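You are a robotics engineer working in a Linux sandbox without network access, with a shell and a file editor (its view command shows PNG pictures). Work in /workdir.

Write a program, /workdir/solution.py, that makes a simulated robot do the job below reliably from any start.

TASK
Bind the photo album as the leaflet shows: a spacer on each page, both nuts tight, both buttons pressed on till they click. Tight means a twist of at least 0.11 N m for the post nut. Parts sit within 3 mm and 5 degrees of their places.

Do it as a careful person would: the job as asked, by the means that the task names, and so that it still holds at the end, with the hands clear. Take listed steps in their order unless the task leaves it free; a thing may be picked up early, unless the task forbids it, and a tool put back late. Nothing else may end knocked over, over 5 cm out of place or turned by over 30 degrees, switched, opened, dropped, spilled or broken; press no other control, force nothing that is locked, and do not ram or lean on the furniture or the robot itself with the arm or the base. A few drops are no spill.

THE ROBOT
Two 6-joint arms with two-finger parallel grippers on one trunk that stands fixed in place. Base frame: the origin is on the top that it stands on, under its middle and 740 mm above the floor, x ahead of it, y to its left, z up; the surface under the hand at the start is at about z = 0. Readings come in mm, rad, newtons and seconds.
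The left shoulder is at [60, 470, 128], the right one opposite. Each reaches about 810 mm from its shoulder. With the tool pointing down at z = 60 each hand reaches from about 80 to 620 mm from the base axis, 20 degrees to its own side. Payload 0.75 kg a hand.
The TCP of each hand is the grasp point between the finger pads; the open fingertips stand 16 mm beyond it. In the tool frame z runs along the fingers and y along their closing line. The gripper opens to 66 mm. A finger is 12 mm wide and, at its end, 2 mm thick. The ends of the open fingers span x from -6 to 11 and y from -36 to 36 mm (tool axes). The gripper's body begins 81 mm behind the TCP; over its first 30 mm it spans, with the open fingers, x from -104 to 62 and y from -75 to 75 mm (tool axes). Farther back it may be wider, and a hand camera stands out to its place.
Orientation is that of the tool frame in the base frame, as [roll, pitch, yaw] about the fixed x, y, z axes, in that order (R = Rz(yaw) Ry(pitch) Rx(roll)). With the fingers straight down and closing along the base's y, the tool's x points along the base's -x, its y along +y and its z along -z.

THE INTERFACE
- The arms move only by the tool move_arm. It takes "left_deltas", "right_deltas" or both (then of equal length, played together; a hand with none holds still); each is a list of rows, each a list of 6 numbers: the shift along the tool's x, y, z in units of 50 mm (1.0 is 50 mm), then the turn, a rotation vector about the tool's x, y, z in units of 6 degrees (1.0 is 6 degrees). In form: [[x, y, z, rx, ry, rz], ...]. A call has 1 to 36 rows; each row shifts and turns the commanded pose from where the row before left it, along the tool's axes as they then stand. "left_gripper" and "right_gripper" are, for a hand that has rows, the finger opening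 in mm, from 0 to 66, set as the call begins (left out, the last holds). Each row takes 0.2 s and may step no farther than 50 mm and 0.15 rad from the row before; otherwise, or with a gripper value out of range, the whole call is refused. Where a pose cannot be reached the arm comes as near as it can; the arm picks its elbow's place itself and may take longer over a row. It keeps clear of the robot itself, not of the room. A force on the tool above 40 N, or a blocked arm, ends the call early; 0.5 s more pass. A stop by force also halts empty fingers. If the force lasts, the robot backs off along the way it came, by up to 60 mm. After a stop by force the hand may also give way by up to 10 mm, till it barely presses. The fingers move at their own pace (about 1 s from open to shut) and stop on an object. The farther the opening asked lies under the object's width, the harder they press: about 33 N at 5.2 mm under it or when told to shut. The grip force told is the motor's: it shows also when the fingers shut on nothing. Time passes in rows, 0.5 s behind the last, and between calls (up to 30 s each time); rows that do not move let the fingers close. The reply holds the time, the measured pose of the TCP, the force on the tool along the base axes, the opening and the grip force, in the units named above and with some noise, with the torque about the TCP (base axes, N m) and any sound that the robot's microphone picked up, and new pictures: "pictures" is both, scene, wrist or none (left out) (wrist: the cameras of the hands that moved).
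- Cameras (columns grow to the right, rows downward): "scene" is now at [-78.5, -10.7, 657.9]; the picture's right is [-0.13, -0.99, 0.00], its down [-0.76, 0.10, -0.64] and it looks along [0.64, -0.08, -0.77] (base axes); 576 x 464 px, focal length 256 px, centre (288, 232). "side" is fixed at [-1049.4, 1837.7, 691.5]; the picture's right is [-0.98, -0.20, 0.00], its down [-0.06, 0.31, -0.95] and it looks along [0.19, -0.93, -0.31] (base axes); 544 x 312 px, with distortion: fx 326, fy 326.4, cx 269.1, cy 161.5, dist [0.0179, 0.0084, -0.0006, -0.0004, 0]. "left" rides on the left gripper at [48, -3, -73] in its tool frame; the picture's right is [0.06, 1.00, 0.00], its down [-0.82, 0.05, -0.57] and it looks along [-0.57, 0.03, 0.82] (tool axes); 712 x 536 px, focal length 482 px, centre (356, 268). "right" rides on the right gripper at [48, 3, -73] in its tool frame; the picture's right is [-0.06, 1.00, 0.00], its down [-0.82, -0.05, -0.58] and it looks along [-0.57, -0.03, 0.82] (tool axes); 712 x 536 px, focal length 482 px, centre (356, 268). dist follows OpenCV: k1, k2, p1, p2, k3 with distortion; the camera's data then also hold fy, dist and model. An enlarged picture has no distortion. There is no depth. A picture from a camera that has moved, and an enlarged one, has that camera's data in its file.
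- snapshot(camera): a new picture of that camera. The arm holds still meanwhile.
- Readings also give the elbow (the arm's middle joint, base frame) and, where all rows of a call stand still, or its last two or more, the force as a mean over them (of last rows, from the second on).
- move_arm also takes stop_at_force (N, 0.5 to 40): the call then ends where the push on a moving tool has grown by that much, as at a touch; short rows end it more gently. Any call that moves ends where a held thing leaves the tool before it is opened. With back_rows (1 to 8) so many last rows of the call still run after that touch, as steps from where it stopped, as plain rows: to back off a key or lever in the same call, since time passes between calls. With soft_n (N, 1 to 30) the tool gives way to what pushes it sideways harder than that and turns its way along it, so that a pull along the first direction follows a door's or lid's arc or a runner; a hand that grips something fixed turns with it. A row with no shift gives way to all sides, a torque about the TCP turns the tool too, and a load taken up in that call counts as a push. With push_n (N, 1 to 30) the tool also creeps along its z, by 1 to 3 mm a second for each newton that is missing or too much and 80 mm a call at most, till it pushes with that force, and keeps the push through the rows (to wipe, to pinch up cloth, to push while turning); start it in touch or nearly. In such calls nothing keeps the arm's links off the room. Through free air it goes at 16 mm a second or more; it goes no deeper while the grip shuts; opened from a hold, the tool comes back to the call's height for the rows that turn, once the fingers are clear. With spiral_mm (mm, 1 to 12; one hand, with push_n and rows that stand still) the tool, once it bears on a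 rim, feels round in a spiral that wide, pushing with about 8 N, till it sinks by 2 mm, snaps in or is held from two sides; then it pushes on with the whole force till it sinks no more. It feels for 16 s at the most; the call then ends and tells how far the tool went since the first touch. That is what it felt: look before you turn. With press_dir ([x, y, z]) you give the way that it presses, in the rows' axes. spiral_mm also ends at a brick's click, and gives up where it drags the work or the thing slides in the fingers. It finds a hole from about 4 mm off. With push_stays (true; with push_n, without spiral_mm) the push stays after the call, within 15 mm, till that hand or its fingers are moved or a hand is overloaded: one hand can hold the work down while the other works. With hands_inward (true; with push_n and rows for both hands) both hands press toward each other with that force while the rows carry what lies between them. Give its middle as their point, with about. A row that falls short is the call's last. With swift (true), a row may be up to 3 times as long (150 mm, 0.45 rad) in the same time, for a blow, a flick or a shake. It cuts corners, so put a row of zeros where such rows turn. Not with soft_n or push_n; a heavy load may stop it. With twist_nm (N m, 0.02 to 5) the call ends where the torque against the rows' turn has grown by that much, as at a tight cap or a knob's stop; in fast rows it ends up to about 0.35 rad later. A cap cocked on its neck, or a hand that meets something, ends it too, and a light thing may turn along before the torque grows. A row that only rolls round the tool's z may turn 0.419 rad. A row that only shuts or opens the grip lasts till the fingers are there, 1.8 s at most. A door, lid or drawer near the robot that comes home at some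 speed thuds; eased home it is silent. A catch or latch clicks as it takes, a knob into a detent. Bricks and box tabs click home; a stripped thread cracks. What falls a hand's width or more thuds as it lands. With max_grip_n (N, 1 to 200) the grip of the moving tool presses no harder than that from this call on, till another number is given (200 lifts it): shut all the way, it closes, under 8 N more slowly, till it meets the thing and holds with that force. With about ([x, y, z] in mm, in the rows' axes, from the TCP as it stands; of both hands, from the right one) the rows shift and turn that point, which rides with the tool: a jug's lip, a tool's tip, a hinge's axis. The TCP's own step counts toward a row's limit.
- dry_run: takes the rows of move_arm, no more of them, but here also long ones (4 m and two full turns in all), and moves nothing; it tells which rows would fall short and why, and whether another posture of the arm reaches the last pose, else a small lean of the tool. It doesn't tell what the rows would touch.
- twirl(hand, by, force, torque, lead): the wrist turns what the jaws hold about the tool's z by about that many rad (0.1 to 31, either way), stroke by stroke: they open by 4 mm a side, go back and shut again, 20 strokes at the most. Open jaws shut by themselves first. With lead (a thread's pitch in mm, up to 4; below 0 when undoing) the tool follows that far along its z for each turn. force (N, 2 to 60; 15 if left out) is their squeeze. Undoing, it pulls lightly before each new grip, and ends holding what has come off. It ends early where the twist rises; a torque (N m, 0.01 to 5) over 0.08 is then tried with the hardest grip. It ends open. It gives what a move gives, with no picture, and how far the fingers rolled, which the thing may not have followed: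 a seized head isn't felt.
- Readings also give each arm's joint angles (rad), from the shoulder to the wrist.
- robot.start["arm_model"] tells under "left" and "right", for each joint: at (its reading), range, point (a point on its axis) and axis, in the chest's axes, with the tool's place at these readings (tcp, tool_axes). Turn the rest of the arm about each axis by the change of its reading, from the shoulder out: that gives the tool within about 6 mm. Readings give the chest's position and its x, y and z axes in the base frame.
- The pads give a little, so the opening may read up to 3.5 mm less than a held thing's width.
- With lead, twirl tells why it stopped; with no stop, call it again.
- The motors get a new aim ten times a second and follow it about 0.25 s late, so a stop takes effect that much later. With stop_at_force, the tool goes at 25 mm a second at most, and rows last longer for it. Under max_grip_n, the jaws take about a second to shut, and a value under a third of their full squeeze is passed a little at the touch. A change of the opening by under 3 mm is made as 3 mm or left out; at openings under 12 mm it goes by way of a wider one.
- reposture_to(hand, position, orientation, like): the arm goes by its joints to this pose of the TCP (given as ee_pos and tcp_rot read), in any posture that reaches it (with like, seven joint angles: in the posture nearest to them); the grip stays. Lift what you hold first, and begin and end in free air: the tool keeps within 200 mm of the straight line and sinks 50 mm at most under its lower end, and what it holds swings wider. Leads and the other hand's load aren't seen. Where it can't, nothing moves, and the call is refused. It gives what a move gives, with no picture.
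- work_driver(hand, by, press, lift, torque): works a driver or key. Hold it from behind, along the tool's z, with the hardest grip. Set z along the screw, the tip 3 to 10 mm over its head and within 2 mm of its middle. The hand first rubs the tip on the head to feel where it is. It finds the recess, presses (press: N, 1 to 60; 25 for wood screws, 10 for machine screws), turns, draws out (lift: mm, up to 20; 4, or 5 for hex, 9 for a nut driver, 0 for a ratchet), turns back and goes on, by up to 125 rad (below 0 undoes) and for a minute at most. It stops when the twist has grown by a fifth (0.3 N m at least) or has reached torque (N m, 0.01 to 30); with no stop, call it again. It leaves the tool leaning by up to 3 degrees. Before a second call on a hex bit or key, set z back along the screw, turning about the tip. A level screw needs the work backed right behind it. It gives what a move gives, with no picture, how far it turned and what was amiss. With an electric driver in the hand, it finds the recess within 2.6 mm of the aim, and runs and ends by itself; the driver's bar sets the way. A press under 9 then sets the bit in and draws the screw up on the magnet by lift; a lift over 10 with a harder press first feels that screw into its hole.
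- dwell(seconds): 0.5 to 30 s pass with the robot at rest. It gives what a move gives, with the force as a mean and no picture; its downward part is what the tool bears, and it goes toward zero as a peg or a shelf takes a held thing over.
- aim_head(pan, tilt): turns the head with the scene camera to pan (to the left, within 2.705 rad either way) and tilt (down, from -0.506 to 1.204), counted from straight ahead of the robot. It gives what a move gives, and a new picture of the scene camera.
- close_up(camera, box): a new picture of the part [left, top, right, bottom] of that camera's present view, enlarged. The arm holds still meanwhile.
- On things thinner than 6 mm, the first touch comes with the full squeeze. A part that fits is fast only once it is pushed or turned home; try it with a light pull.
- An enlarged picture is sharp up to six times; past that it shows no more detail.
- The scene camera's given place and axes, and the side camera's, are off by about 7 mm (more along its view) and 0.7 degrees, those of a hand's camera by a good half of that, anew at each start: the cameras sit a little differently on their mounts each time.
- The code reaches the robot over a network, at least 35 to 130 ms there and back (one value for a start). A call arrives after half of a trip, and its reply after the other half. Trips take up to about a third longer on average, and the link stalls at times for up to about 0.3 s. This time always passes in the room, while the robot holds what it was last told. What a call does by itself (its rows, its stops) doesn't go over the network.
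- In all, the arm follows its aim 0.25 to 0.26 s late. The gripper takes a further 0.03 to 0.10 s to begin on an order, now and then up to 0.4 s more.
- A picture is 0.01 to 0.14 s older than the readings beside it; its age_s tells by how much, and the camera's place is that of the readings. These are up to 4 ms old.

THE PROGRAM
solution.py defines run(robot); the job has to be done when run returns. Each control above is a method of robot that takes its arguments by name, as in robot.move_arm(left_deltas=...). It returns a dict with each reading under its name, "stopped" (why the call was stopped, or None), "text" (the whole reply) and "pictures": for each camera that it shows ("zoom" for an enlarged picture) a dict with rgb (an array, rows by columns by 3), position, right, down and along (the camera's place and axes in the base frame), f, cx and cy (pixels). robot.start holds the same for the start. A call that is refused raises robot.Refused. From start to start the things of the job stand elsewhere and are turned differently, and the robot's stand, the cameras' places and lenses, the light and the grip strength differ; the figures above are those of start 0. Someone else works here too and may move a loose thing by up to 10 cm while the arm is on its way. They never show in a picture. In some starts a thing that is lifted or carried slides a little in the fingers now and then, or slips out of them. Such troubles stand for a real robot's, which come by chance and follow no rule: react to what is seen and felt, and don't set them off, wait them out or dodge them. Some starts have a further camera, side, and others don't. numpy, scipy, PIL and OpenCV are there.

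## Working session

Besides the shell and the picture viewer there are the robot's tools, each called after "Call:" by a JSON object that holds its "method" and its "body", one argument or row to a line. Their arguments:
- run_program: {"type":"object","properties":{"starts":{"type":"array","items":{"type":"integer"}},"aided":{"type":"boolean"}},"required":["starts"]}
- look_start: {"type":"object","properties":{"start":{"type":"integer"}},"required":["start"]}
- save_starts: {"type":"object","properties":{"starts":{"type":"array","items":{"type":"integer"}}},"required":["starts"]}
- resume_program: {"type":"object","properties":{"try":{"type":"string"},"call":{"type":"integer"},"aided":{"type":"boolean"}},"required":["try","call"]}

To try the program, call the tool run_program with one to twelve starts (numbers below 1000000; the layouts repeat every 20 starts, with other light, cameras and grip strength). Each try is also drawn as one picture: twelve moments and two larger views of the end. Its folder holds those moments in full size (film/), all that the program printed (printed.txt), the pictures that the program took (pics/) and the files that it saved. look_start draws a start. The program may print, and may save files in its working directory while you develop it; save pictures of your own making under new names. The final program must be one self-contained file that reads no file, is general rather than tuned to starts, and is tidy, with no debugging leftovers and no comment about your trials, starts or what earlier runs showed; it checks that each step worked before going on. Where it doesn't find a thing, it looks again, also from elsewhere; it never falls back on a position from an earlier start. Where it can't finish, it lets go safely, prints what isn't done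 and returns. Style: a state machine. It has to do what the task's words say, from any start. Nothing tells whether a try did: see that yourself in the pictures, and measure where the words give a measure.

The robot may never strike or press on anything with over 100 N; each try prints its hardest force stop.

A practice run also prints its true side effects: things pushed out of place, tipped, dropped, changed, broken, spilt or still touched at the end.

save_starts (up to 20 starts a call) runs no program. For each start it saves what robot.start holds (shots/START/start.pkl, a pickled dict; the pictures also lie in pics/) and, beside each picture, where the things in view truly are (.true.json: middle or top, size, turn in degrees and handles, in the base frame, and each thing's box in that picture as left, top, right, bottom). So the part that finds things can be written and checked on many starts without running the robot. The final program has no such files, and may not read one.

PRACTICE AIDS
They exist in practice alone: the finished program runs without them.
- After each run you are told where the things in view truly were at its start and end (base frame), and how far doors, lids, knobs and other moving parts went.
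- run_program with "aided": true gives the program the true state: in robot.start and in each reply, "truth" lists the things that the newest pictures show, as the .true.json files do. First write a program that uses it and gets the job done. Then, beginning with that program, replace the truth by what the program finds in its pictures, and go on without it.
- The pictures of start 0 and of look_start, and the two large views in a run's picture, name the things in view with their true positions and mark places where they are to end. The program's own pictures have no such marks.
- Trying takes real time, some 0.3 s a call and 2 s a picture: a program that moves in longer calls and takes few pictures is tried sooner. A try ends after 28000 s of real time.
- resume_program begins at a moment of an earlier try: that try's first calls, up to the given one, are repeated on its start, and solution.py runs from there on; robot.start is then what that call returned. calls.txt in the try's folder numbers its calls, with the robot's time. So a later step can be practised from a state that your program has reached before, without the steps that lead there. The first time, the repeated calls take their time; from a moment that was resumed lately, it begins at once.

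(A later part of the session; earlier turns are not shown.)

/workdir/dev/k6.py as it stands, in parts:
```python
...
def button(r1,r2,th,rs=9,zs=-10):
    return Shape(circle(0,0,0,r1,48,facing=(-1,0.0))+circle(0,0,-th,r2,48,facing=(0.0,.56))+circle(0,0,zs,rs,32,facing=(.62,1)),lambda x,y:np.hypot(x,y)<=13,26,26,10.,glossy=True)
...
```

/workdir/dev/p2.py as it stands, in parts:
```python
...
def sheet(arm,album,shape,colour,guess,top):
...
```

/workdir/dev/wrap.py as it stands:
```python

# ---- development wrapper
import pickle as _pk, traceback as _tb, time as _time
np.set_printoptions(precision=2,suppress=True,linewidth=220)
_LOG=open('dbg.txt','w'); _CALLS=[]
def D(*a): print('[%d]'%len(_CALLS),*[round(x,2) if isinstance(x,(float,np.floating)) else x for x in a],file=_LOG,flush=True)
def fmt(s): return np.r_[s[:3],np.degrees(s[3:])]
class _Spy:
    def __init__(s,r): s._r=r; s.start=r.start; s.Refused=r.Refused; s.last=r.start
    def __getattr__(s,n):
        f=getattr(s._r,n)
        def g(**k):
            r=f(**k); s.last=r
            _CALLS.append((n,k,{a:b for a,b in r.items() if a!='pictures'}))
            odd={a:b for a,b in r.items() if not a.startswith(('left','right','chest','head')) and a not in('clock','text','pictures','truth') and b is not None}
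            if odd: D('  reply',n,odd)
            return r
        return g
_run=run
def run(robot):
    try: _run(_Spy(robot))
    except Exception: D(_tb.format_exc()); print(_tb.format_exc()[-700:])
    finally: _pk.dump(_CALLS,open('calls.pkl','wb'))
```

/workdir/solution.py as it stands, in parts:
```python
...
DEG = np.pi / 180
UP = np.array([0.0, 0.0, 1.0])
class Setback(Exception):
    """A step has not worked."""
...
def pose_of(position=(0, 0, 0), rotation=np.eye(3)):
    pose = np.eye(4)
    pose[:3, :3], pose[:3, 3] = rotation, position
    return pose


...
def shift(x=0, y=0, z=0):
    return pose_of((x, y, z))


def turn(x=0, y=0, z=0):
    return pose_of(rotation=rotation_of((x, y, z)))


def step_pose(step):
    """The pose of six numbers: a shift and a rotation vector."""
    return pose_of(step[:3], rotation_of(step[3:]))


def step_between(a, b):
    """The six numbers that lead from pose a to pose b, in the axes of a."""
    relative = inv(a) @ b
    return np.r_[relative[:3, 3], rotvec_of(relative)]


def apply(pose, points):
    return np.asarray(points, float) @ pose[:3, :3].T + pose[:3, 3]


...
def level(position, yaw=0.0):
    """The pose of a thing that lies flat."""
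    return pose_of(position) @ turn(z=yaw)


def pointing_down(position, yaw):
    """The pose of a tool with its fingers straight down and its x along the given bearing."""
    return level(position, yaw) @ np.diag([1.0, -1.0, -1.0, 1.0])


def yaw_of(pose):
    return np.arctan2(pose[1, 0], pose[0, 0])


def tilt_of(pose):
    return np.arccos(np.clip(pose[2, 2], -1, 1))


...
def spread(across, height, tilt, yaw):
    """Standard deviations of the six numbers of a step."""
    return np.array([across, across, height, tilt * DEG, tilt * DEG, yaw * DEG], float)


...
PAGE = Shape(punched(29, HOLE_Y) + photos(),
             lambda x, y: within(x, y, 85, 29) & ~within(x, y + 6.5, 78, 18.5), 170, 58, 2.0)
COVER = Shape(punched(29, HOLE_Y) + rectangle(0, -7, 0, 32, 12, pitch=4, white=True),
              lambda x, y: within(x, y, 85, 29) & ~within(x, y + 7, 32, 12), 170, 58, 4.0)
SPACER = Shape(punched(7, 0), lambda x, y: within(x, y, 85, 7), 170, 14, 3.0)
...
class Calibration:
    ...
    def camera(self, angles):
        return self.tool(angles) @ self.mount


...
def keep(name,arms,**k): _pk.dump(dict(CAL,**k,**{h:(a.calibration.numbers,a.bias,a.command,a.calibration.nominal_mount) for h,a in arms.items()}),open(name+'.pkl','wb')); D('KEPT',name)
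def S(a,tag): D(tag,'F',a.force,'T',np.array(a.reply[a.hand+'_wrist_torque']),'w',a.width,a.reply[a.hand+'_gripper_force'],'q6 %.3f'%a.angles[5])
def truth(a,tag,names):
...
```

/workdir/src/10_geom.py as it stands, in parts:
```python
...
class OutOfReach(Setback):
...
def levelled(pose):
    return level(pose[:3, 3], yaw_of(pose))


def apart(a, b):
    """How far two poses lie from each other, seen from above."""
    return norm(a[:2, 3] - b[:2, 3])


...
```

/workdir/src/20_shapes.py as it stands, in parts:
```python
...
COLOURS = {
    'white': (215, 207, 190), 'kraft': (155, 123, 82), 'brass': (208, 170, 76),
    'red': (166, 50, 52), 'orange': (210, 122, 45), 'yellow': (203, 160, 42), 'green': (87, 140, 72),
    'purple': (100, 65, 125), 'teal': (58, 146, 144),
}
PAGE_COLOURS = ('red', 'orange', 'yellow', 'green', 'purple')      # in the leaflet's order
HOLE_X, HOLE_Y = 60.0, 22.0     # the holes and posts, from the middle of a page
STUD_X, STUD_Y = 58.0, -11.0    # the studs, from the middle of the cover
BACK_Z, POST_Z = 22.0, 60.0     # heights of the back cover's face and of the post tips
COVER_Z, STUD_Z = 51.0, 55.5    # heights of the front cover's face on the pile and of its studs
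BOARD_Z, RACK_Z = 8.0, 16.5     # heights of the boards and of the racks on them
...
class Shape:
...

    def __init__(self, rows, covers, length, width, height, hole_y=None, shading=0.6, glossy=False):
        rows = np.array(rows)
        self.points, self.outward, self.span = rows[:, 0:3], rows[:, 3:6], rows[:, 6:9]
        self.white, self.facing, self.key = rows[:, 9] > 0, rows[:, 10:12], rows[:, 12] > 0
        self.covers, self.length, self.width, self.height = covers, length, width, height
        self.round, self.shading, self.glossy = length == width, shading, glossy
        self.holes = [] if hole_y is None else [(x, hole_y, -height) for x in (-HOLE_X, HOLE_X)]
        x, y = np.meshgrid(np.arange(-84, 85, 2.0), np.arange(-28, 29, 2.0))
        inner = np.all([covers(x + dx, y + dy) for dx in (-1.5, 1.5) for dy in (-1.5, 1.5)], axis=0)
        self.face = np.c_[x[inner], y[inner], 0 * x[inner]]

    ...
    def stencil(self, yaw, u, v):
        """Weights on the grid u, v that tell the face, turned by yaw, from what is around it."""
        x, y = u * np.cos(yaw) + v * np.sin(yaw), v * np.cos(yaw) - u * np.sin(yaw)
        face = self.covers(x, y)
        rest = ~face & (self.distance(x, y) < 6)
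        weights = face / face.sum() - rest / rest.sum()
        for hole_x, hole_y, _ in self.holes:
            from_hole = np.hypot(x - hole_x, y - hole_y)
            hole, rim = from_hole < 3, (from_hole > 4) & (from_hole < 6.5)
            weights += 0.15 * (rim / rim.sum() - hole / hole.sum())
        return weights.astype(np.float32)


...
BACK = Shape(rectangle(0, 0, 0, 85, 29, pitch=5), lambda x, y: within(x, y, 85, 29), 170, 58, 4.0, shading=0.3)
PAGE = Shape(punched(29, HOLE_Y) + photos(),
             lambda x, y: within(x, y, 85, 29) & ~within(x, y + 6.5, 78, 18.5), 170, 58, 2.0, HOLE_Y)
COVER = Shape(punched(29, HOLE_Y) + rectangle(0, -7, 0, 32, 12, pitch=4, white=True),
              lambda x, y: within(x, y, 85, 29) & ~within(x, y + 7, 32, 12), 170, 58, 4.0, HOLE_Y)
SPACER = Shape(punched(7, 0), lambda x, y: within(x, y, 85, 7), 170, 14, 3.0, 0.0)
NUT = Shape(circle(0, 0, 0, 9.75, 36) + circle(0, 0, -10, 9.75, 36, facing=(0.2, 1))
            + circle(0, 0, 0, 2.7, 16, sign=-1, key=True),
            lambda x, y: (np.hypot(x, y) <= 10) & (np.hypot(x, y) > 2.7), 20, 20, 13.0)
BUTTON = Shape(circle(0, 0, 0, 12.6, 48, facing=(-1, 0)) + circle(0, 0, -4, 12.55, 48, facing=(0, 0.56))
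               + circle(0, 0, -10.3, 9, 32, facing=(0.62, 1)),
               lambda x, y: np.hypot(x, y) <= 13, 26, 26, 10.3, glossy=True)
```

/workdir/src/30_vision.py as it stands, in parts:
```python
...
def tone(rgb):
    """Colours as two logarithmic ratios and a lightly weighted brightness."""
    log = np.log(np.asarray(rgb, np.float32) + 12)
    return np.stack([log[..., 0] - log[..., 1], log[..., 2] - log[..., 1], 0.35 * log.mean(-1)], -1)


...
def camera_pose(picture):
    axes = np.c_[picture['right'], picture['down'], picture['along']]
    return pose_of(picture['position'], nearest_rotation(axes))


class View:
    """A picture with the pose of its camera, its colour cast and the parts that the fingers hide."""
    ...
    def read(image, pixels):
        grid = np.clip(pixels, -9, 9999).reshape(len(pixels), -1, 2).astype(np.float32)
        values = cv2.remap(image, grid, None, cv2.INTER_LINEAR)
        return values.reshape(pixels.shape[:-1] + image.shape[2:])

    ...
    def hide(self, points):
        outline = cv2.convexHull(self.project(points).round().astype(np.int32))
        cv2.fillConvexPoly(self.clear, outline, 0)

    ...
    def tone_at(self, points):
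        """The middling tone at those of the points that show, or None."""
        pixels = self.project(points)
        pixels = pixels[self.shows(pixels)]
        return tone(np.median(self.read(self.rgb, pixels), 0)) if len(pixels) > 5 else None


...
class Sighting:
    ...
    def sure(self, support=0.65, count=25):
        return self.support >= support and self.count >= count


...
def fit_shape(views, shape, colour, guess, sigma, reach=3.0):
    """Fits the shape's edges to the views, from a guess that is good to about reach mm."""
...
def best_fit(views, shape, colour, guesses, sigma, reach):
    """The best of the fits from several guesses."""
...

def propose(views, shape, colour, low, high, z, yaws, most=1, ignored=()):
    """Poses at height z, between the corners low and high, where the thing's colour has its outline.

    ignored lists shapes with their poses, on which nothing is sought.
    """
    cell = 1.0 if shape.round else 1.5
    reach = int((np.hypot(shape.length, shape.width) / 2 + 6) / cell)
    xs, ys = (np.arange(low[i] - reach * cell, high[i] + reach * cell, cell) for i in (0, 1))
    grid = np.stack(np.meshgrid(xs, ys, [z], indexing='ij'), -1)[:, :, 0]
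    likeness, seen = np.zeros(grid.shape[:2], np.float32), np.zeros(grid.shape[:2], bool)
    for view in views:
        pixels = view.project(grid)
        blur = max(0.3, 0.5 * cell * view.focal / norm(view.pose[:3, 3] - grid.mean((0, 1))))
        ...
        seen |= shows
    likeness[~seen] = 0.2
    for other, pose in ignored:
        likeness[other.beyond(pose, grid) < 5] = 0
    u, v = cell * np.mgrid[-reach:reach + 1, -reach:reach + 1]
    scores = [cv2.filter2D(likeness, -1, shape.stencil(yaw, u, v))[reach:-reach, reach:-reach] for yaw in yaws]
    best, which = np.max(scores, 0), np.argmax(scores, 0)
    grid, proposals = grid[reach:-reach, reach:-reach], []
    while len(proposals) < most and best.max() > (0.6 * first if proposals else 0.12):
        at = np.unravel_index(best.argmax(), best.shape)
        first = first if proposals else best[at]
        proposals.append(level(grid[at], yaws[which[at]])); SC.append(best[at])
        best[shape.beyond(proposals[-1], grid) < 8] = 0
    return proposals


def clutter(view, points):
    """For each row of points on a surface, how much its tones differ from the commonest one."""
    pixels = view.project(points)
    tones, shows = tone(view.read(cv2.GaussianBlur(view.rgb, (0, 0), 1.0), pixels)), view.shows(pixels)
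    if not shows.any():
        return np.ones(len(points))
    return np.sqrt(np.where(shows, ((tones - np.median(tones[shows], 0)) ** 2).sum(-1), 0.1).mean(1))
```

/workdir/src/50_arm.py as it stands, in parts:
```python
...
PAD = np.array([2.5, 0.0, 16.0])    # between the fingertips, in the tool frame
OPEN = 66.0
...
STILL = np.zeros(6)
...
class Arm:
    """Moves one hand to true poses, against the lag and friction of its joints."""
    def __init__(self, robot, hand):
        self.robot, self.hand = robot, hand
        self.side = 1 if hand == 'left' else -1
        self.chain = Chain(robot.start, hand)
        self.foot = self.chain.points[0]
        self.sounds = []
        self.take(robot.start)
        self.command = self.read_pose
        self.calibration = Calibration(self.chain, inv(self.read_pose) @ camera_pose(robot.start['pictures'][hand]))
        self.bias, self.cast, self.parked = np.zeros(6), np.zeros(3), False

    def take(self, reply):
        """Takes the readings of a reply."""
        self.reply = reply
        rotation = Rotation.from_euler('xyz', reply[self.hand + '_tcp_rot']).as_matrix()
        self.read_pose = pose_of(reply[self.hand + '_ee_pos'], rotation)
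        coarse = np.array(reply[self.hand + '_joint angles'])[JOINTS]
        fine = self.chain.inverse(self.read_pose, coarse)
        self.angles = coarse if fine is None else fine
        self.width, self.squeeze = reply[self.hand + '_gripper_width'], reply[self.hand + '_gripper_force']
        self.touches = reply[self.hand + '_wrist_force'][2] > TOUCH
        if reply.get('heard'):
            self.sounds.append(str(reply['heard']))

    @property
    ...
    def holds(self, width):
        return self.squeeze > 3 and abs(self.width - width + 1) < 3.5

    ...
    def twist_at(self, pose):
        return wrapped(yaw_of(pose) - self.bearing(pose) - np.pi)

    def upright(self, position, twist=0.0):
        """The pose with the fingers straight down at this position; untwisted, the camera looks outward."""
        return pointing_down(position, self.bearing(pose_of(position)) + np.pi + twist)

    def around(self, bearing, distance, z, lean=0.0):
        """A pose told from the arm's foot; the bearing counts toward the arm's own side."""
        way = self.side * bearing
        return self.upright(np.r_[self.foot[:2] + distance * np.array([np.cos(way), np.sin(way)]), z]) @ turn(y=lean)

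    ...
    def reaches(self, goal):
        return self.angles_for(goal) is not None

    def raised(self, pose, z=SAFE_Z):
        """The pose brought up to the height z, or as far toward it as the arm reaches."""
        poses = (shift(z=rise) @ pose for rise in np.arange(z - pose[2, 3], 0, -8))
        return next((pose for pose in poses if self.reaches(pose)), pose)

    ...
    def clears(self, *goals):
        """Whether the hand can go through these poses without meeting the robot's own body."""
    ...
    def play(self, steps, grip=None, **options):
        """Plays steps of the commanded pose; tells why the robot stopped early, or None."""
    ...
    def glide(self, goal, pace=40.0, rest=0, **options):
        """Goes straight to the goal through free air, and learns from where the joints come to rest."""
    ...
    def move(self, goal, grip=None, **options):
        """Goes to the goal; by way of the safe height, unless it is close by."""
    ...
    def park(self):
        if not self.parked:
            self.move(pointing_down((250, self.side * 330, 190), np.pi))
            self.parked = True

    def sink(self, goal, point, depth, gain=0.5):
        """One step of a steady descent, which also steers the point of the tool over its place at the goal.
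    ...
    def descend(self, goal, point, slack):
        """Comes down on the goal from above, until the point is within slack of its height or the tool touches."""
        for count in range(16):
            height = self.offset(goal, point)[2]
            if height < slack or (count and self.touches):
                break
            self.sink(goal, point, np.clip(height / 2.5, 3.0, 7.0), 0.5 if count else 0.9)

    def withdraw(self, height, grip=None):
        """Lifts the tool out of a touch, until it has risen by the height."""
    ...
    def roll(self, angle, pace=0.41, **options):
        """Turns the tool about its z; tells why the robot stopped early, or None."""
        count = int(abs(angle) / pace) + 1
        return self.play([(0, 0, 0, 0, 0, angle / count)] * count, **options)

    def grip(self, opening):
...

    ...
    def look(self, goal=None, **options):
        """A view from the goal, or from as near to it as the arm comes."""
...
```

```bash
cd /workdir && python3 - <<'E'
s=open('src/30_vision.py').read()
s=s.replace("; SC.append(best[at])","").replace("best.max() > (0.6 * first if proposals else 0.12):","best.max() > least:").replace("        first = first if proposals else best[at]\n","")
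s=s.replace("yaws, most=1, ignored=()):","yaws, most=1, least=0.1, ignored=()):")
s=s.replace("    ignored lists shapes with their poses, on which nothing is sought.\n","    least is the lowest score that counts; ignored lists shapes with their poses, on which nothing is sought.\n")
s=s.replace("    return proposals\n\n\n\n","    return proposals\n\n\n")
open('src/30_vision.py','w').write(s)
s=open('src/20_shapes.py').read()
s=s.replace("        self.holes = [] if hole_y is None else [(x, hole_y, -height) for x in (-HOLE_X, HOLE_X)]\n","        self.holes = np.array([(0, 0, -height)] if self.round else [(x, hole_y, -height) for x in (-HOLE_X, HOLE_X)])\n")
s=s.replace("hole_y=None, shading","hole_y=HOLE_Y, shading").replace("170, 58, 2.0, HOLE_Y)","170, 58, 2.0)").replace("170, 58, 4.0, HOLE_Y)","170, 58, 4.0)").replace("170, 14, 3.0, 0.0)","170, 14, 3.0, hole_y=0.0)")
s=s.replace("        for hole_x, hole_y, _ in self.holes:\n","        for hole_x, hole_y, _ in self.holes if self.key.any() and not self.round else ():\n")
open('src/20_shapes.py','w').write(s)
E
cat > src/60_scout.py <<'E'


# ---------------------------------------------------------------- the leaflet

@dataclass
class Part:
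    name: str
    shape: Shape
    colour: str
    seat: np.ndarray            # where it belongs, in the back cover's frame
    place: np.ndarray = None    # where it was last seen or put
    fast: bool = False          # whether it has been turned tight or has clicked
    pushes: int = 0             # how often the fingertips have pushed it down
    grasps: tuple = ()          # the tool's yaws at which it has been tried


def leaflet():
    """The parts in the order in which the leaflet mounts them."""
    parts, top = [], 0.0
    for colour in PAGE_COLOURS:
        parts.append(Part('the %s page' % colour, PAGE, colour, shift(z=top + PAGE.height)))
        top += PAGE.height + SPACER.height
        parts.append(Part('the spacer on the %s page' % colour, SPACER, 'kraft', shift(0, HOLE_Y, top)))
    top += COVER.height
    parts.append(Part('the front cover', COVER, 'teal', shift(z=top)))
    for name, end in (('left', -1), ('right', 1)):
        parts.append(Part('the %s nut' % name, NUT, 'brass', shift(end * HOLE_X, HOLE_Y, top + NUT.height)))
    for colour, end in (('red', -1), ('yellow', 1)):
        parts.append(Part('the %s button' % colour, BUTTON, colour, shift(end * STUD_X, STUD_Y, top + BUTTON.height)))
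    return parts


# ---------------------------------------------------------------- finding things

TABLE = np.array([[20.0, -560.0], [510.0, 560.0]])      # corners of the part of the table that is searched
ALL_ROUND = np.arange(0, 360, 5) * DEG
# Views of the back cover: along it, across it and above it, then the tool's turns about x, y and z in degrees.
CALIBRATION_VIEWS = ((90, 0, 125, 0, 0, 0), (95, -10, 135, 0, 0, 40), (95, 0, 110, 0, -17, 0), (85, -25, 135, 0, 17, 0),
                     (90, 0, 115, 17, 0, 0), (90, 0, 115, -17, 0, 0), (60, -45, 150, 0, 0, 90), (90, 10, 135, 0, 0, -35),
                     (70, 10, 85, 0, 0, 0))
# Views of the table: distance from the arm's foot, height, lean and bearings, the last two in degrees.
SWEEP = ((390, 250, 10, (-68, -45, -22, 0)), (260, 290, 15, (-15, -50, -85)), (200, 240, 30, (-100, -60, -20, 15)))
TILTS = [turn(*tilt * np.array([np.cos(way), np.sin(way)])) for tilt, count in ((0.45, 6), (0.9, 8), (1.45, 8))
         for way in np.arange(count) * 2 * np.pi / count]


class Scout:
    """Keeps the two arms out of each other's way, and finds the album and the loose parts."""

    def __init__(self, robot):
        self.robot = robot
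        self.arms = [Arm(robot, hand) for hand in ('left', 'right')]
        self.arm = self.arms[0]
        self.album = None       # the pose of the back cover
        self.views = []         # the last sweep of the table
        self.vacated = []       # shapes and poses in that sweep that have been dealt with
        self.mounted = []

    def use(self, arm):
        """Gives the work to this arm; the other one goes out of its way."""
        if arm is not self.arm:
            self.arm.park()
            arm.take(self.arm.reply)
            self.arm = arm
        return arm

    def end_of(self, arm):
        """The end of the album that is nearer to the arm, as the sign of its x."""
        return 1 if apply(inv(self.album), arm.foot)[0] > 0 else -1

    def arm_for(self, part):
        """The arm that mounts a nut or a button."""
        return min(self.arms, key=lambda arm: arm.distance(self.album @ part.seat))

    def along(self, arm, pose, position):
        """A tool pose at the position in a sheet's frame, from which the camera looks along the sheet."""
        end = self.end_of(arm)
        return pose @ pointing_down(np.multiply(position, (end, 1, 1)), 0 if end > 0 else np.pi)

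    def sheet_grasp(self, arm, shape, pose):
        """The fingers take a sheet by its long edges and reach a little under it."""
        return self.along(arm, pose, (48, 0, PAD[2] - shape.height - 3.5))

    # ------------------------------------------------------------ the album

    def views_of_the_middle(self):
        """Views that may show the album, each with the spread of its camera's errors."""
        for arm in self.arms:
            self.use(arm).park()
        picture = self.robot.aim_head(pan=0.0, tilt=0.9)['pictures']['scene']
        yield View(picture, camera_pose(picture)), spread(5, 0.1, 0.05, 5)
        for bearing, distance in ((-58, 380), (-48, 400), (-70, 360)):
            for arm in self.arms[::-1]:
                yield self.use(arm).look(arm.around(bearing * DEG, distance, 190, 10 * DEG)), spread(10, 10, 6, 6)

    def find_album(self):
        for view, sigma in self.views_of_the_middle():
            guesses = propose([view], BACK, 'white', (180, -200), (500, 200), BACK_Z, ALL_ROUND[:36] - np.pi, 3)
            fit = best_fit([view], BACK, 'white', guesses, sigma, 8)
            D('album', fit.support, fit.count, fit.pose[:3, 3], yaw_of(fit.pose) / DEG)  #D
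            if fit.sure(0.8, 55):
                self.album = level(np.r_[fit.pose[:2, 3], BACK_Z], yaw_of(fit.pose))
                return
        raise Setback('the back cover is not to be seen')

    def calibrate(self, arm):
        """Learns the arm's errors from views of the back cover; gives the last view."""
        records, casts, album = [], [], self.album
        for *position, x, y, z in CALIBRATION_VIEWS:
            goal = self.along(arm, album, position) @ turn(z=-arm.side * z * DEG) @ turn(x * DEG, y * DEG)
            view = self.use(arm).look(goal, grip=OPEN)
            guesses = propose([view], BACK, 'white', album[:2, 3] - 60, album[:2, 3] + 60, BACK_Z,
                              yaw_of(album) + np.arange(-9, 10, 3) * DEG, 2)
            fit = best_fit([view], BACK, 'white', guesses, spread(10, 10, 6, 6), 4 if len(records) > 2 else 12)
            D(arm.hand, 'back', fit.support, fit.count, fmt(step_between(album, fit.pose)))  #D
            if fit.sure(0.75, 55):
                covariance = inv(fit.information + 1e-6 * np.eye(6)) + np.diag(spread(0.06, 0.06, 0.04, 0.04) ** 2)
                records.append((arm.angles, inv(view.pose) @ fit.pose, np.linalg.cholesky(inv(covariance)).T))
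                casts.append(view.tone_at(apply(fit.pose, BACK.face)) - tone(COLOURS['white']))
                arm.calibration.fit(records, album)
        if len(records) >= 5:
            records = [record for record, misfit in zip(records, arm.calibration.fit(records, album)) if misfit < 12]
        if len(records) < 5:
            raise Setback('the views of the back cover do not agree')
        misfit = arm.calibration.fit(records, album)  #D
        D('calib', misfit, np.degrees(arm.calibration.numbers[:6]), arm.calibration.numbers[16:19], np.median(casts, 0))  #D
        arm.calibration.fit(records, album)
        arm.cast = np.median(casts, 0) * (1, 1, 0)
        view.pose = arm.calibration.camera(arm.angles)
        return view

    def face_posts(self, views):
        """Turns the album's frame so that the posts stand at its positive y."""
        def strangeness(album):
            posts = [apply(album, [(x, HOLE_Y, z) for z in range(14, 36, 2)]) for x in (-HOLE_X, HOLE_X)]
            tones = [view.tone_at(post) for view in views for post in posts]
            return np.mean([1.0 if seen is None else norm((seen - tone(COLOURS['brass']))[:2]) for seen in tones])

        D('posts', strangeness(self.album), strangeness(self.album @ turn(z=np.pi)))  #D
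        self.album = min((self.album, self.album @ turn(z=np.pi)), key=strangeness)

    def follow_album(self, part, pose, share):
        """Moves the album's frame toward where a mounted sheet is seen."""
        step = step_between(self.album, levelled(pose) @ inv(part.seat))
        self.album = self.album @ step_pose(share * step * (1, 1, 0, 0, 0, 1))

    # ------------------------------------------------------------ the loose parts

    def sweep(self, offset=0.0):
        """Looks over the whole table with both hands."""
        self.views, self.vacated = [], [(BACK, self.album)]
        for arm in sorted(self.arms, key=lambda arm: arm is not self.arm):
            for distance, z, lean, bearings in SWEEP:
                for bearing in bearings:
                    goal = arm.around((bearing - offset) * DEG, distance, z, lean * DEG)
                    self.views.append(self.use(arm).look(goal, grip=OPEN))

    def swept_places(self, part):
        shape = part.shape
        z = shape.height + (2 if shape.round else RACK_Z)
        return propose(self.views, shape, part.colour, *TABLE, z, [0] if shape.round else ALL_ROUND, 3, 0.25, self.vacated)

    def places_around(self, part, place):
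        """Looks round a place from which the part has gone."""
        shape, arm = part.shape, self.use(min(self.arms, key=lambda arm: arm.distance(place)))
        distance, bearing = np.clip(arm.distance(place) - 30, 200, 390), arm.side * arm.bearing(place)
        views = [arm.look(arm.around(bearing + side / distance, distance, 230, 15 * DEG), grip=OPEN) for side in (-90, 0, 90)]
        low, high = np.clip([place[:2, 3] - 150, place[:2, 3] + 150], *TABLE)
        for z in (2, COVER_Z) if shape.round else (RACK_Z, 2, COVER_Z):
            ignored = [(done.shape, self.album @ done.seat) for done in self.mounted if done.shape.round or z < COVER_Z]
            yield from propose(views, shape, part.colour, low, high, z + shape.height, [0] if shape.round else ALL_ROUND,
                               2, 0.25, ignored)

    def places(self, part):
        """Where the part may lie, the likeliest place first; looks farther afield as the places run out."""
        if part.place is not None:
            if apart(part.place, self.album) > 100:
                yield part.place
            yield from self.places_around(part, part.place)
        for offset in (None, 0, 12):
            if offset is not None:
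                self.sweep(offset)
            for rank, place in enumerate(self.swept_places(part)):
                self.vacated.append((part.shape, place))
                yield place
                if rank == 0 and offset is None:
                    yield from self.places_around(part, place)

    def find(self, part):
        """Finds the part and leaves the arm that is to take it above it; gives the view from there."""
        for place in self.places(part):
            fit, view = (self.examine_round if part.shape.round else self.examine_sheet)(part, place)
            D('examine', part.name, place[:3, 3], '->', fit.support, fit.count, fit.keys, fit.colour, fit.pose[:3, 3], tilt_of(fit.pose) / DEG, yaw_of(fit.pose) / DEG)  #D
            mounted = any(done.shape is part.shape and norm((fit.pose - self.album @ done.seat)[:3, 3]) < 4.5 + 8 * done.shape.round
                          for done in self.mounted)
            if self.believes(part, fit) and not mounted:
                part.place = fit.pose if tilt_of(fit.pose) > (8 if part.shape.round else 2) * DEG else levelled(fit.pose)
                return view
        return None

    @staticmethod
    def believes(part, fit):
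        if part.shape.round:
            return fit.sure(0.7, 25)
        return fit.sure(0.65, 40) and fit.keys > 0.3 and (part.shape is SPACER or fit.colour == part.colour)

    def examine_sheet(self, part, place):
        shape = part.shape
        options = [(arm, pose, self.sheet_grasp(arm, shape, pose)) for arm in self.arms
                   for pose in [levelled(place)] + [levelled(place) @ turn(z=np.pi)] * (shape is SPACER)]
        options = [(arm.distance(grasp) + 60 * abs(arm.twist_at(grasp)), arm, pose, grasp) for arm, pose, grasp in options
                   if arm.reaches(grasp) and arm.reaches(shift(z=40) @ grasp)]
        if not options:
            return Sighting(place), None
        _, arm, place, grasp = min(options, key=lambda option: option[0])
        view = self.use(arm).look(arm.raised(grasp, max(grasp[2, 3] + 75, 100)) @ shift(8), grip=OPEN)
        guesses = (guess for z in (place[2, 3], BOARD_Z + shape.height, shape.height)
                   for guess in propose([view], shape, part.colour, place[:2, 3] - 14, place[:2, 3] + 14, z,
                                        yaw_of(place) + np.arange(-8, 9, 2) * DEG))
        fit = best_fit([view], shape, part.colour, guesses, spread(3, 5, 3, 3), 4)
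        if self.believes(part, fit):
            view = arm.look(shift(z=28) @ self.sheet_grasp(arm, shape, fit.pose), grip=shape.width + 12)
            fit = fit_shape([view], shape, part.colour, fit.pose, spread(2, 1, 0.5, 1), 2)
        return fit, view

    def examine_round(self, part, place):
        """Looks from both sides and from above, since one view does not tell how the thing leans."""
        shape, arm = part.shape, self.arm_for(part)
        if arm.distance(place) > 530:
            arm = min(self.arms, key=lambda arm: arm.distance(place))
        goals = [arm.upright(place[:3, 3]) @ turn(x=lean) @ shift(z=-height) for lean, height in ((0.6, 115), (-0.6, 115), (0, 90))]
        views = [self.use(arm).look(goal, grip=OPEN) for goal in goals if arm.reaches(goal)]
        if not views:
            return Sighting(place), None
        levels = (0, BOARD_Z, RACK_Z + 3) if place[2, 3] < 45 else (place[2, 3] - shape.height, BACK_Z)
        flat = [guess for z in levels
                for guess in propose(views, shape, part.colour, place[:2, 3] - 20, place[:2, 3] + 20, z + shape.height, [0])]
        leaning = [guess @ shift(z=-4) @ tilt @ shift(z=4) for guess in flat[:2] for tilt in TILTS]
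        return best_fit(views, shape, part.colour, flat + leaning, spread(5, 5, 15, 1), 5), views[-1]

    def free_spot(self):
        """A bare spot on the table that both hands reach, as the working hand sees it now."""
        spots = np.array([(x, y, 0) for x in np.arange(self.album[0, 3] - 130, 130, -20) for y in (0, -25, 25)])
        view = self.arm.look(self.arm.upright(spots.mean(0) + 170 * UP) @ turn(y=10 * DEG))
        disc = [radius * np.array([np.cos(way), np.sin(way), 0]) for radius in range(0, 46, 5) for way in ALL_ROUND[::3]]
        stretch = [max(arm.distance(pose_of(spot)) for arm in self.arms) for spot in spots]
        cost = clutter(view, spots[:, None] + disc) + 0.002 * np.maximum(np.array(stretch) - 505, 0)
        D('spot', cost, spots[cost.argmin()])  #D
        return spots[cost.argmin()]
E
cat > src/70_binder.py <<'E'


# ---------------------------------------------------------------- the job

class State(Enum):
    CALIBRATE = auto()      # find the album and learn the arms' errors from it
    SURVEY = auto()         # look over the table
    LOCATE = auto()         # find the part whose turn it is
    PICK = auto()
    SET_DOWN = auto()       # lay it down again, for the other hand or for a better grip
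    THREAD = auto()         # bring it onto its posts or its stud
    LOWER = auto()          # slide a sheet down the posts and let go
    RUN_DOWN = auto()       # turn a nut until it bears
    TIGHTEN = auto()
    PRESS = auto()          # press a held button on
    PUSH = auto()           # push down with the fingertips what stands too high
    CHECK = auto()          # look whether the part is where it belongs
    RECOVER = auto()
    FINISH = auto()
    DONE = auto()


MOST_SETBACKS = 8           # for one part
STROKE = 2.75               # the wrist turns a nut from this twist to its opposite
TORQUES = (0.17, 0.17, 0.13)    # N m at which a nut counts as tight; the last is for a grip that slips at the others
# Ways in which a sheet may have slid in the fingers, and a nut or a button.
SHEET_SLIDES = [shift(x, 0, z) @ turn(y=pitch * DEG) for pitch, z in ((0, 0), (4, 0), (-4, 0), (0, -4), (9, 0), (-9, 0))
                for x in (0, 7, -7)]
ROUND_SLIDES = [shift(x, 0, z) for z in (0, -4, 4) for x in (0, 4, -4)]


class Binder(Scout):
    """The state machine: each state is a method of its name that gives the next state."""

    def __init__(self, robot):
        super().__init__(robot)
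        self.todo = leaflet()
        self.held = None        # the part's pose in the tool frame, while it is carried
        self.view = None        # the last view of the part before it is taken
        self.setbacks = self.slips = 0

    @property
    def part(self):
        return self.todo[0]

    @property
    def seat(self):
        return self.album @ self.part.seat

    def run(self):
        state = State.CALIBRATE
        while state is not State.DONE:
            D('==', state.name, self.part.name if self.todo else '', 'clock', self.arm.reply['clock'])  #D
            try:
                state = getattr(self, state.name.lower())()
            except (Setback, self.robot.Refused) as setback:
                print('%s, %s: %s' % (self.part.name, state.name.lower(), setback))
                D('SETBACK', setback)  #D
                self.setbacks += 1
                state = State.RECOVER if self.setbacks <= MOST_SETBACKS + 2 else State.FINISH

    def calibrate(self):
        self.find_album()
        self.face_posts([self.calibrate_arm(arm) for arm in self.arms[::-1]])
        return State.SURVEY

    def survey(self):
        self.sweep()
        return State.LOCATE

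    def locate(self):
        self.view = self.find(self.part) if self.setbacks <= MOST_SETBACKS else None
        return State.FINISH if self.view is None else State.PICK

    # ------------------------------------------------------------ taking and carrying

    def round_grasp(self):
        """The best tool pose for a nut or a button: the fingers come down on bare ground and clear the robot."""
        arm, part = self.arm, self.part
        shape, place, tilt = part.shape, part.place, tilt_of(part.place)
        hub = apply(place, (0, 0, -5 if shape is NUT else -2))
        outward = arm.bearing(place) + np.pi
        if tilt > 8 * DEG:
            way = np.arctan2(place[1, 2], place[0, 2])
            options = [(way + flip, sign * lean) for flip, sign in ((0, -1), (np.pi, 1))
                       for lean in (min(tilt, 20 * DEG), 0, -15 * DEG)]
        else:
            options = [(outward + twist, 0) for twist in np.arange(-2.7, 2.8, 0.3)]
            options += [(outward + twist, lean * DEG) for lean in (15, 22, 30) for twist in (0, 0.4, -0.4)]
        grasps = [pointing_down(hub, yaw) @ turn(y=lean) @ shift(*(3.5 * UP - PAD)) for yaw, lean in options]
        patch = [(x, side * (shape.width / 2 + y), 0) for x in range(-9, 10, 3) for y in range(4, 13, 2) for side in (1, -1)]
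        ground = np.array([apply(level(hub * (1, 1, 0) + UP * max(place[2, 3] - shape.height, 0), yaw), patch) for yaw, _ in options])
        costs = clutter(self.view, ground) * (tilt <= 8 * DEG)
        for index, grasp in enumerate(grasps):
            costs[index] += 0.02 * abs(arm.twist_at(grasp)) + 1.5 * np.arccos(np.clip(-grasp[:3, 2] @ place[:3, 2], -1, 1))
            costs[index] += 0.3 * sum(abs(np.sin(yaw_of(grasp) - yaw)) < 0.5 for yaw in part.grasps)
        for index in np.argsort(costs):
            if arm.reaches(grasps[index]) and arm.clears(arm.raised(grasps[index]), grasps[index]):
                D('grasp', costs, index, np.degrees(options[index]))  #D
                part.grasps += (yaw_of(grasps[index]),)
                return grasps[index]
        raise OutOfReach(arm.hand)

    def pick(self):
        arm, part, shape = self.arm, self.part, self.part.shape
        if shape.round:
            grasp = self.round_grasp()
            arm.move(arm.raised(grasp), grip=shape.width + 14)
            arm.move(shift(z=24) @ grasp, pace=20)
        else:
            grasp = self.sheet_grasp(arm, shape, part.place)
        arm.descend(grasp, PAD, 1.2)
        D('down', arm.offset(grasp, PAD), arm.touches)  #D
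        if arm.offset(grasp, PAD)[2] > (2.5 if shape.round else 3.2 + shape.height):
            raise Setback('the fingers do not come down beside it')
        arm.grip(shape.width - (4.5 if shape.round else 3.5))
        D('shut', arm.width, arm.squeeze, arm.offset(grasp, PAD))  #D
        if not arm.holds(shape.width):
            raise Setback('the fingers have not taken it')
        self.held, slant = inv(arm.pose) @ part.place, 0.0
        if shape.round:
            slant = np.arctan2(-self.held[0, 2], -self.held[2, 2])
            self.held = shift(self.held[0, 3], 0, self.held[2, 3]) @ turn(y=slant) @ pointing_down((0, 0, 0), 0)
        arm.glide(shift(z=20) @ grasp, pace=8)
        arm.glide(arm.raised(grasp), pace=25)
        part.grasps = ()
        return State.SET_DOWN if shape.round and (abs(slant) > 6 * DEG or arm is not self.arm_for(part)) else State.THREAD

    def inspect_held(self, goal=None):
        """Sees how the part sits in the fingers, from the goal if one is given; gives the view."""
        arm, part, shape = self.arm, self.part, self.part.shape
        view = arm.look(goal, pace=12) if goal is not None else arm.look()
        if not arm.holds(shape.width):
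            raise Setback('it has left the fingers')
        guess = arm.pose @ self.held
        if shape.round:
            fit = best_fit([view], shape, part.colour, [guess @ slide for slide in ROUND_SLIDES], spread(2, 2, 0.3, 1), 2.5)
            fit.pose = pose_of(fit.pose[:3, 3], guess[:3, :3])
        else:
            pivot = shift(*apply(inv(self.held), PAD))
            fit = best_fit([view], shape, part.colour, [guess @ pivot @ slide @ inv(pivot) for slide in SHEET_SLIDES],
                           spread(3, 2, 3, 2), 3)
        D('held', fit.support, fit.count, fit.keys, fmt(step_between(guess, fit.pose)), arm.width, arm.squeeze)  #D
        if not fit.sure(0.55, 15 if shape.round else 35) or fit.keys < 0.2:
            raise Setback('it is not seen in the fingers')
        self.held = inv(arm.pose) @ fit.pose
        view.hide(apply(fit.pose, shape.points))
        return view

    def set_down(self):
        """A sheet goes back to where it lay, a nut or a button onto the table between the hands."""
        arm, part, shape = self.arm, self.part, self.part.shape
        foot = apply(self.held, (0, 0, -shape.height))
        if shape.round:
            spot = self.free_spot()
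            lean = np.clip(np.arctan2(self.held[0, 2], -self.held[2, 2]), -30 * DEG, 30 * DEG)
            goals = [arm.upright(spot, twist) @ turn(y=lean) @ shift(*-foot) for twist in (0, 1.5, -1.5, 2.6)]
            goal = next((goal for goal in goals if arm.reaches(goal) and arm.reaches(shift(z=50) @ goal)), goals[0])
            part.place = level(spot + UP * shape.height)
        else:
            goal = part.place @ inv(self.held)
        arm.move(arm.raised(goal))
        arm.move(shift(z=24) @ goal, pace=20)
        arm.descend(goal, foot, 0.5)
        D('set', arm.offset(goal, foot), arm.touches)  #D
        self.let_go(30)
        return State.LOCATE

    def let_go(self, rise):
        self.held = None
        self.arm.withdraw(rise, self.part.shape.width + 13)

    # ------------------------------------------------------------ mounting

    def sight_cover(self):
        """Takes the album's place anew from its front cover, before a nut or a button goes on."""
        cover = self.mounted[2 * len(PAGE_COLOURS)]
        goal = self.along(self.arm, self.album, (75, self.part.seat[1, 3] / 2, 105))
        self.arm.move(goal)
        fit = fit_shape([self.inspect_held()], COVER, cover.colour, self.album @ cover.seat, spread(2, 0.5, 0.3, 1), 3)
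        D('cover', fit.support, fit.count, fit.keys, fmt(step_between(self.album @ cover.seat, fit.pose)))  #D
        if fit.sure(0.65, 35):
            self.follow_album(cover, fit.pose, 1.0)

    def thread(self):
        arm, part, shape = self.arm, self.part, self.part.shape
        if shape.round:
            self.sight_cover()
        tips = STUD_Z if shape is BUTTON else POST_Z
        on_tips = shift(z=tips + shape.height - self.seat[2, 3]) @ self.seat
        if shape.round:
            ways = [on_tips @ turn(z=way + np.pi / 2 * (shape is BUTTON)) for way in (0, np.pi)]
            on_tips = min(ways, key=lambda pose: abs(arm.twist_at(pose)))
        elif shape is SPACER and self.end_of(arm) * apply(inv(self.held), (0, 0, 0))[0] < 0:
            on_tips = on_tips @ turn(z=np.pi)
        arm.move(shift(z=36) @ on_tips @ inv(self.held))
        for _ in range(8):
            before = apply(self.held, shape.holes)
            self.inspect_held(shift(z=17) @ on_tips @ inv(self.held))
            goal, holes = on_tips @ inv(self.held), apply(self.held, shape.holes)
            if abs(holes - before).max() > 3:
                continue
            arm.descend(shift(z=2) @ goal, holes.mean(0), 1.5)
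            D('  above', arm.offset(goal, holes).ravel())  #D
            for _ in range(5):
                arm.sink(goal, holes.mean(0), 3.0)
                D('  push', arm.offset(goal, holes).ravel(), arm.reply[arm.hand + '_wrist_force'])  #D
                if arm.touches or arm.offset(goal, holes)[:, 2].max() < -3:
                    break
            self.inspect_held()
            offsets = apply(arm.pose @ self.held, shape.holes) - apply(on_tips, shape.holes)
            D('  holes', offsets.ravel())  #D
            if (offsets[:, 2].max() < -2 or arm.clicks) and abs(offsets[:, :2]).max() < 3:
                return {NUT: State.RUN_DOWN, BUTTON: State.PRESS}.get(shape, State.LOWER)
            D('STALL')  #D
            arm.withdraw(6)
        raise Setback('it does not go on')

    def lower(self):
        arm, shape = self.arm, self.part.shape
        goal, middle = self.seat @ inv(self.held), apply(self.held, shape.holes.mean(0))
        clearance = 5.5 if shape is SPACER else 2.5     # the fingertips stay above the pile and its photos
        goal = shift(z=max(0, self.seat[2, 3] - shape.height + clearance - apply(goal, PAD)[2])) @ goal
        arm.descend(goal, middle, 2.0)
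        D('lowered', arm.offset(goal, middle), arm.touches)  #D
        self.part.place = self.seat
        self.let_go(25)
        return State.CHECK

    def grip_nut(self):
        """Lets go of the nut, rolls the wrist back and grips it hard again."""
        arm = self.arm
        self.part.place = self.seat
        self.let_go(5)
        arm.roll(arm.twist - STROKE - 0.05)
        for _ in range(4):
            goal = pointing_down(np.r_[self.seat[:2, 3], COVER_Z + 5.5], yaw_of(arm.pose)) @ shift(*-PAD)
            if arm.offset(goal, PAD)[2] < 5.5 or norm(arm.offset(goal, PAD)[:2]) > 3:
                arm.glide(shift(z=11) @ goal)
            arm.descend(goal, PAD, 1.5)
            offset = arm.offset(goal, PAD)
            D('  regrip', offset, arm.touches)  #D
            if norm(offset[:2]) < 2 and -3.5 < offset[2] < 2:
                arm.grip(0)
                if not arm.holds(NUT.width - 1):
                    raise Setback('the fingers have not taken it')
                return
            arm.withdraw(5)
        raise Setback('the fingers do not come down beside it')

    def turn_nut(self, angle, pace, torque):
        """Turns the nut with a light push; tells whether it has resisted with that torque."""
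        stopped = self.arm.roll(angle, pace, twist_nm=torque, push_n=3, about=[PAD[0], 0, 0])
        D('  turned', self.arm.twist, torque, self.arm.reply[self.arm.hand + '_wrist_torque'], self.arm.width, self.arm.squeeze, apply(self.arm.pose, PAD) - self.seat[:3, 3])  #D
        if stopped and 'torque' not in stopped:
            raise Setback(stopped)
        return bool(stopped)

    def run_down(self):
        for _ in range(12):
            self.grip_nut()
            if self.turn_nut(self.arm.twist + STROKE, 0.3, 0.11):
                return State.TIGHTEN
        raise Setback('it turns and turns')

    def tighten(self):
        """From a fresh grip, a slow turn measures the twist like a torque wrench."""
        self.grip_nut()
        self.part.fast = self.turn_nut(0.7, 0.05, TORQUES[min(self.slips, len(TORQUES) - 1)])
        if self.part.fast:
            self.let_go(20)
            return State.CHECK
        self.slips += 1
        if self.slips > 2 * len(TORQUES):
            raise Setback('it does not get tight')
        return State.RUN_DOWN

    def press_until_click(self, grip):
        for force in (14, 26):
            if not self.arm.clicks:
                self.arm.play([STILL] * 10, grip, push_n=force)
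                D('  pressed', force, apply(self.arm.pose, PAD) - self.seat[:3, 3], self.arm.reply[self.arm.hand + '_wrist_force'], self.arm.clicks)  #D
        self.part.fast = self.part.fast or self.arm.clicks > 0

    def press(self):
        self.held, self.part.place = None, self.seat
        self.press_until_click(0)
        self.let_go(20)
        return State.CHECK

    def push(self):
        arm, part, shape = self.arm, self.part, self.part.shape
        ends = apply(part.place, shape.holes)
        spot = ends.mean(0) + (ends[ends[:, 2].argmax()] - ends.mean(0)) / 2
        goal = pointing_down(np.r_[spot[:2], self.seat[2, 3]], yaw_of(self.along(arm, self.album, (0, 0, 0)))) @ shift(*-PAD)
        part.pushes += 1
        arm.move(shift(z=part.place[2, 3] - self.seat[2, 3] + 22) @ goal, grip=0)
        arm.descend(goal, PAD, 1.5)
        if shape is BUTTON:
            self.press_until_click(None)
        arm.withdraw(25)
        return State.CHECK

    # ------------------------------------------------------------ checking

    def sight_seat(self):
        """The part as it is seen on its posts or its stud, or None."""
        part, shape = self.part, self.part.shape
        arm = self.use(self.arm_for(part)) if shape.round else self.arm
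        if shape.round:
            guesses, sigma = [shift(z=z) @ self.seat for z in (0, 4)], spread(1, 3, 0.5, 1)
            positions = [(abs(part.seat[0, 3]) + 12, part.seat[1, 3], z) for z in (72, 95)]
        else:
            guesses = [shift(z=z) @ self.seat @ turn(y=pitch * DEG) for z in np.arange(0, POST_Z - self.seat[2, 3] + 5, 6)
                       for pitch in (0, 4, -4)]
            sigma, positions = spread(2, 3, 3, 1), [(x, part.seat[1, 3], z + part.seat[2, 3]) for x, z in ((63, 88), (80, 115))]
        for position in positions:
            view = arm.look(self.along(arm, self.album, position), grip=OPEN)
            fit = best_fit([view], shape, part.colour, guesses, sigma, 3)
            D('seat', fit.support, fit.count, fit.keys, fit.colour, fmt(step_between(self.seat, fit.pose)))  #D
            if self.believes(part, fit) and apart(fit.pose, self.seat) < 3 + shape.round:
                return fit.pose
        return None

    def check(self):
        part, shape = self.part, self.part.shape
        if self.setbacks > MOST_SETBACKS:
            return State.FINISH
        pose = self.sight_seat()
        if pose is None:
            part.fast = False
            self.arm.clicks = 0
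            return State.LOCATE
        part.place = pose
        high = (apply(pose, shape.holes) - apply(self.seat, shape.holes))[:, 2].max()
        if apply(pose, shape.holes)[:, 2].max() > POST_Z - 1.5:
            self.setbacks += 1
            return State.LOCATE
        if shape is NUT and (not part.fast or high > 2):
            self.setbacks += 1
            return State.RUN_DOWN
        if part.pushes < 2 and (not part.fast if shape is BUTTON else high > 4):
            return State.PUSH
        if shape is BUTTON and not part.fast and high > 1:
            raise Setback('it has not clicked')
        if not shape.round:
            self.follow_album(part, pose, 0.5)
        self.mounted.append(self.todo.pop(0))
        self.setbacks = self.slips = self.arm.clicks = 0
        return State.LOCATE if self.todo else State.FINISH

    def recover(self):
        arm, part = self.arm, self.part
        if not self.views:
            return State.CALIBRATE
        if self.held is not None:
            if arm.holds(part.shape.width):
                arm.withdraw(25)
                return State.SET_DOWN
            lost = arm.pose @ self.held
            part.place = level(np.r_[lost[:2, 3], BOARD_Z + part.shape.height], yaw_of(lost))
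        self.held = None
        arm.withdraw(25, max(arm.width, part.shape.width) + 10)
        return State.CHECK

    def finish(self):
        """Lets go of what is still held and takes both hands away."""
        try:
            if self.held is not None and self.arm.holds(self.part.shape.width):
                self.arm.descend(shift(z=-self.arm.pose[2, 3]) @ self.arm.pose, PAD, 0.0)
                self.let_go(30)
            for arm in sorted(self.arms, key=lambda arm: arm is not self.arm):
                self.use(arm).park()
        except (Setback, self.robot.Refused) as setback:
            print('The hands may not be clear: %s' % setback)
        print('Not done: %s.' % ', '.join(part.name for part in self.todo) if self.todo else 'The album is bound.')
        return State.DONE


def run(robot):
    Binder(robot).run()
E
sed -i 's/    def calibrate(self, arm):/    def calibrate_arm(self, arm):/' src/60_scout.py
python3 - <<'E'
s=open('/workdir/src/50_arm.py').read()
s=s.replace("        self.sounds = []\n","        self.clicks = 0\n")
s=s.replace("""        if reply.get('heard'):
            self.sounds.append(str(reply['heard']))
""","""        self.clicks += any(sound in str(reply.get('heard')) for sound in ('snap', 'click'))
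""")
open('/workdir/src/50_arm.py','w').write(s)
E
cat > dev/build.sh <<'E'
#!/bin/sh
# dev/build.sh [final]
cd /workdir
if [ "$1" = final ]; then cat src/[1-7]*.py | grep -v '  #D$' > solution.py; else cat src/[1-7]*.py dev/wrap.py > solution.py; fi
python3 -m py_compile solution.py && wc -l solution.py
E
chmod +x dev/build.sh; dev/build.sh; python3 -m pyflakes solution.py 2>&1 | head
```

```text
1376 solution.py
python3.13: No module named pyflakes
```

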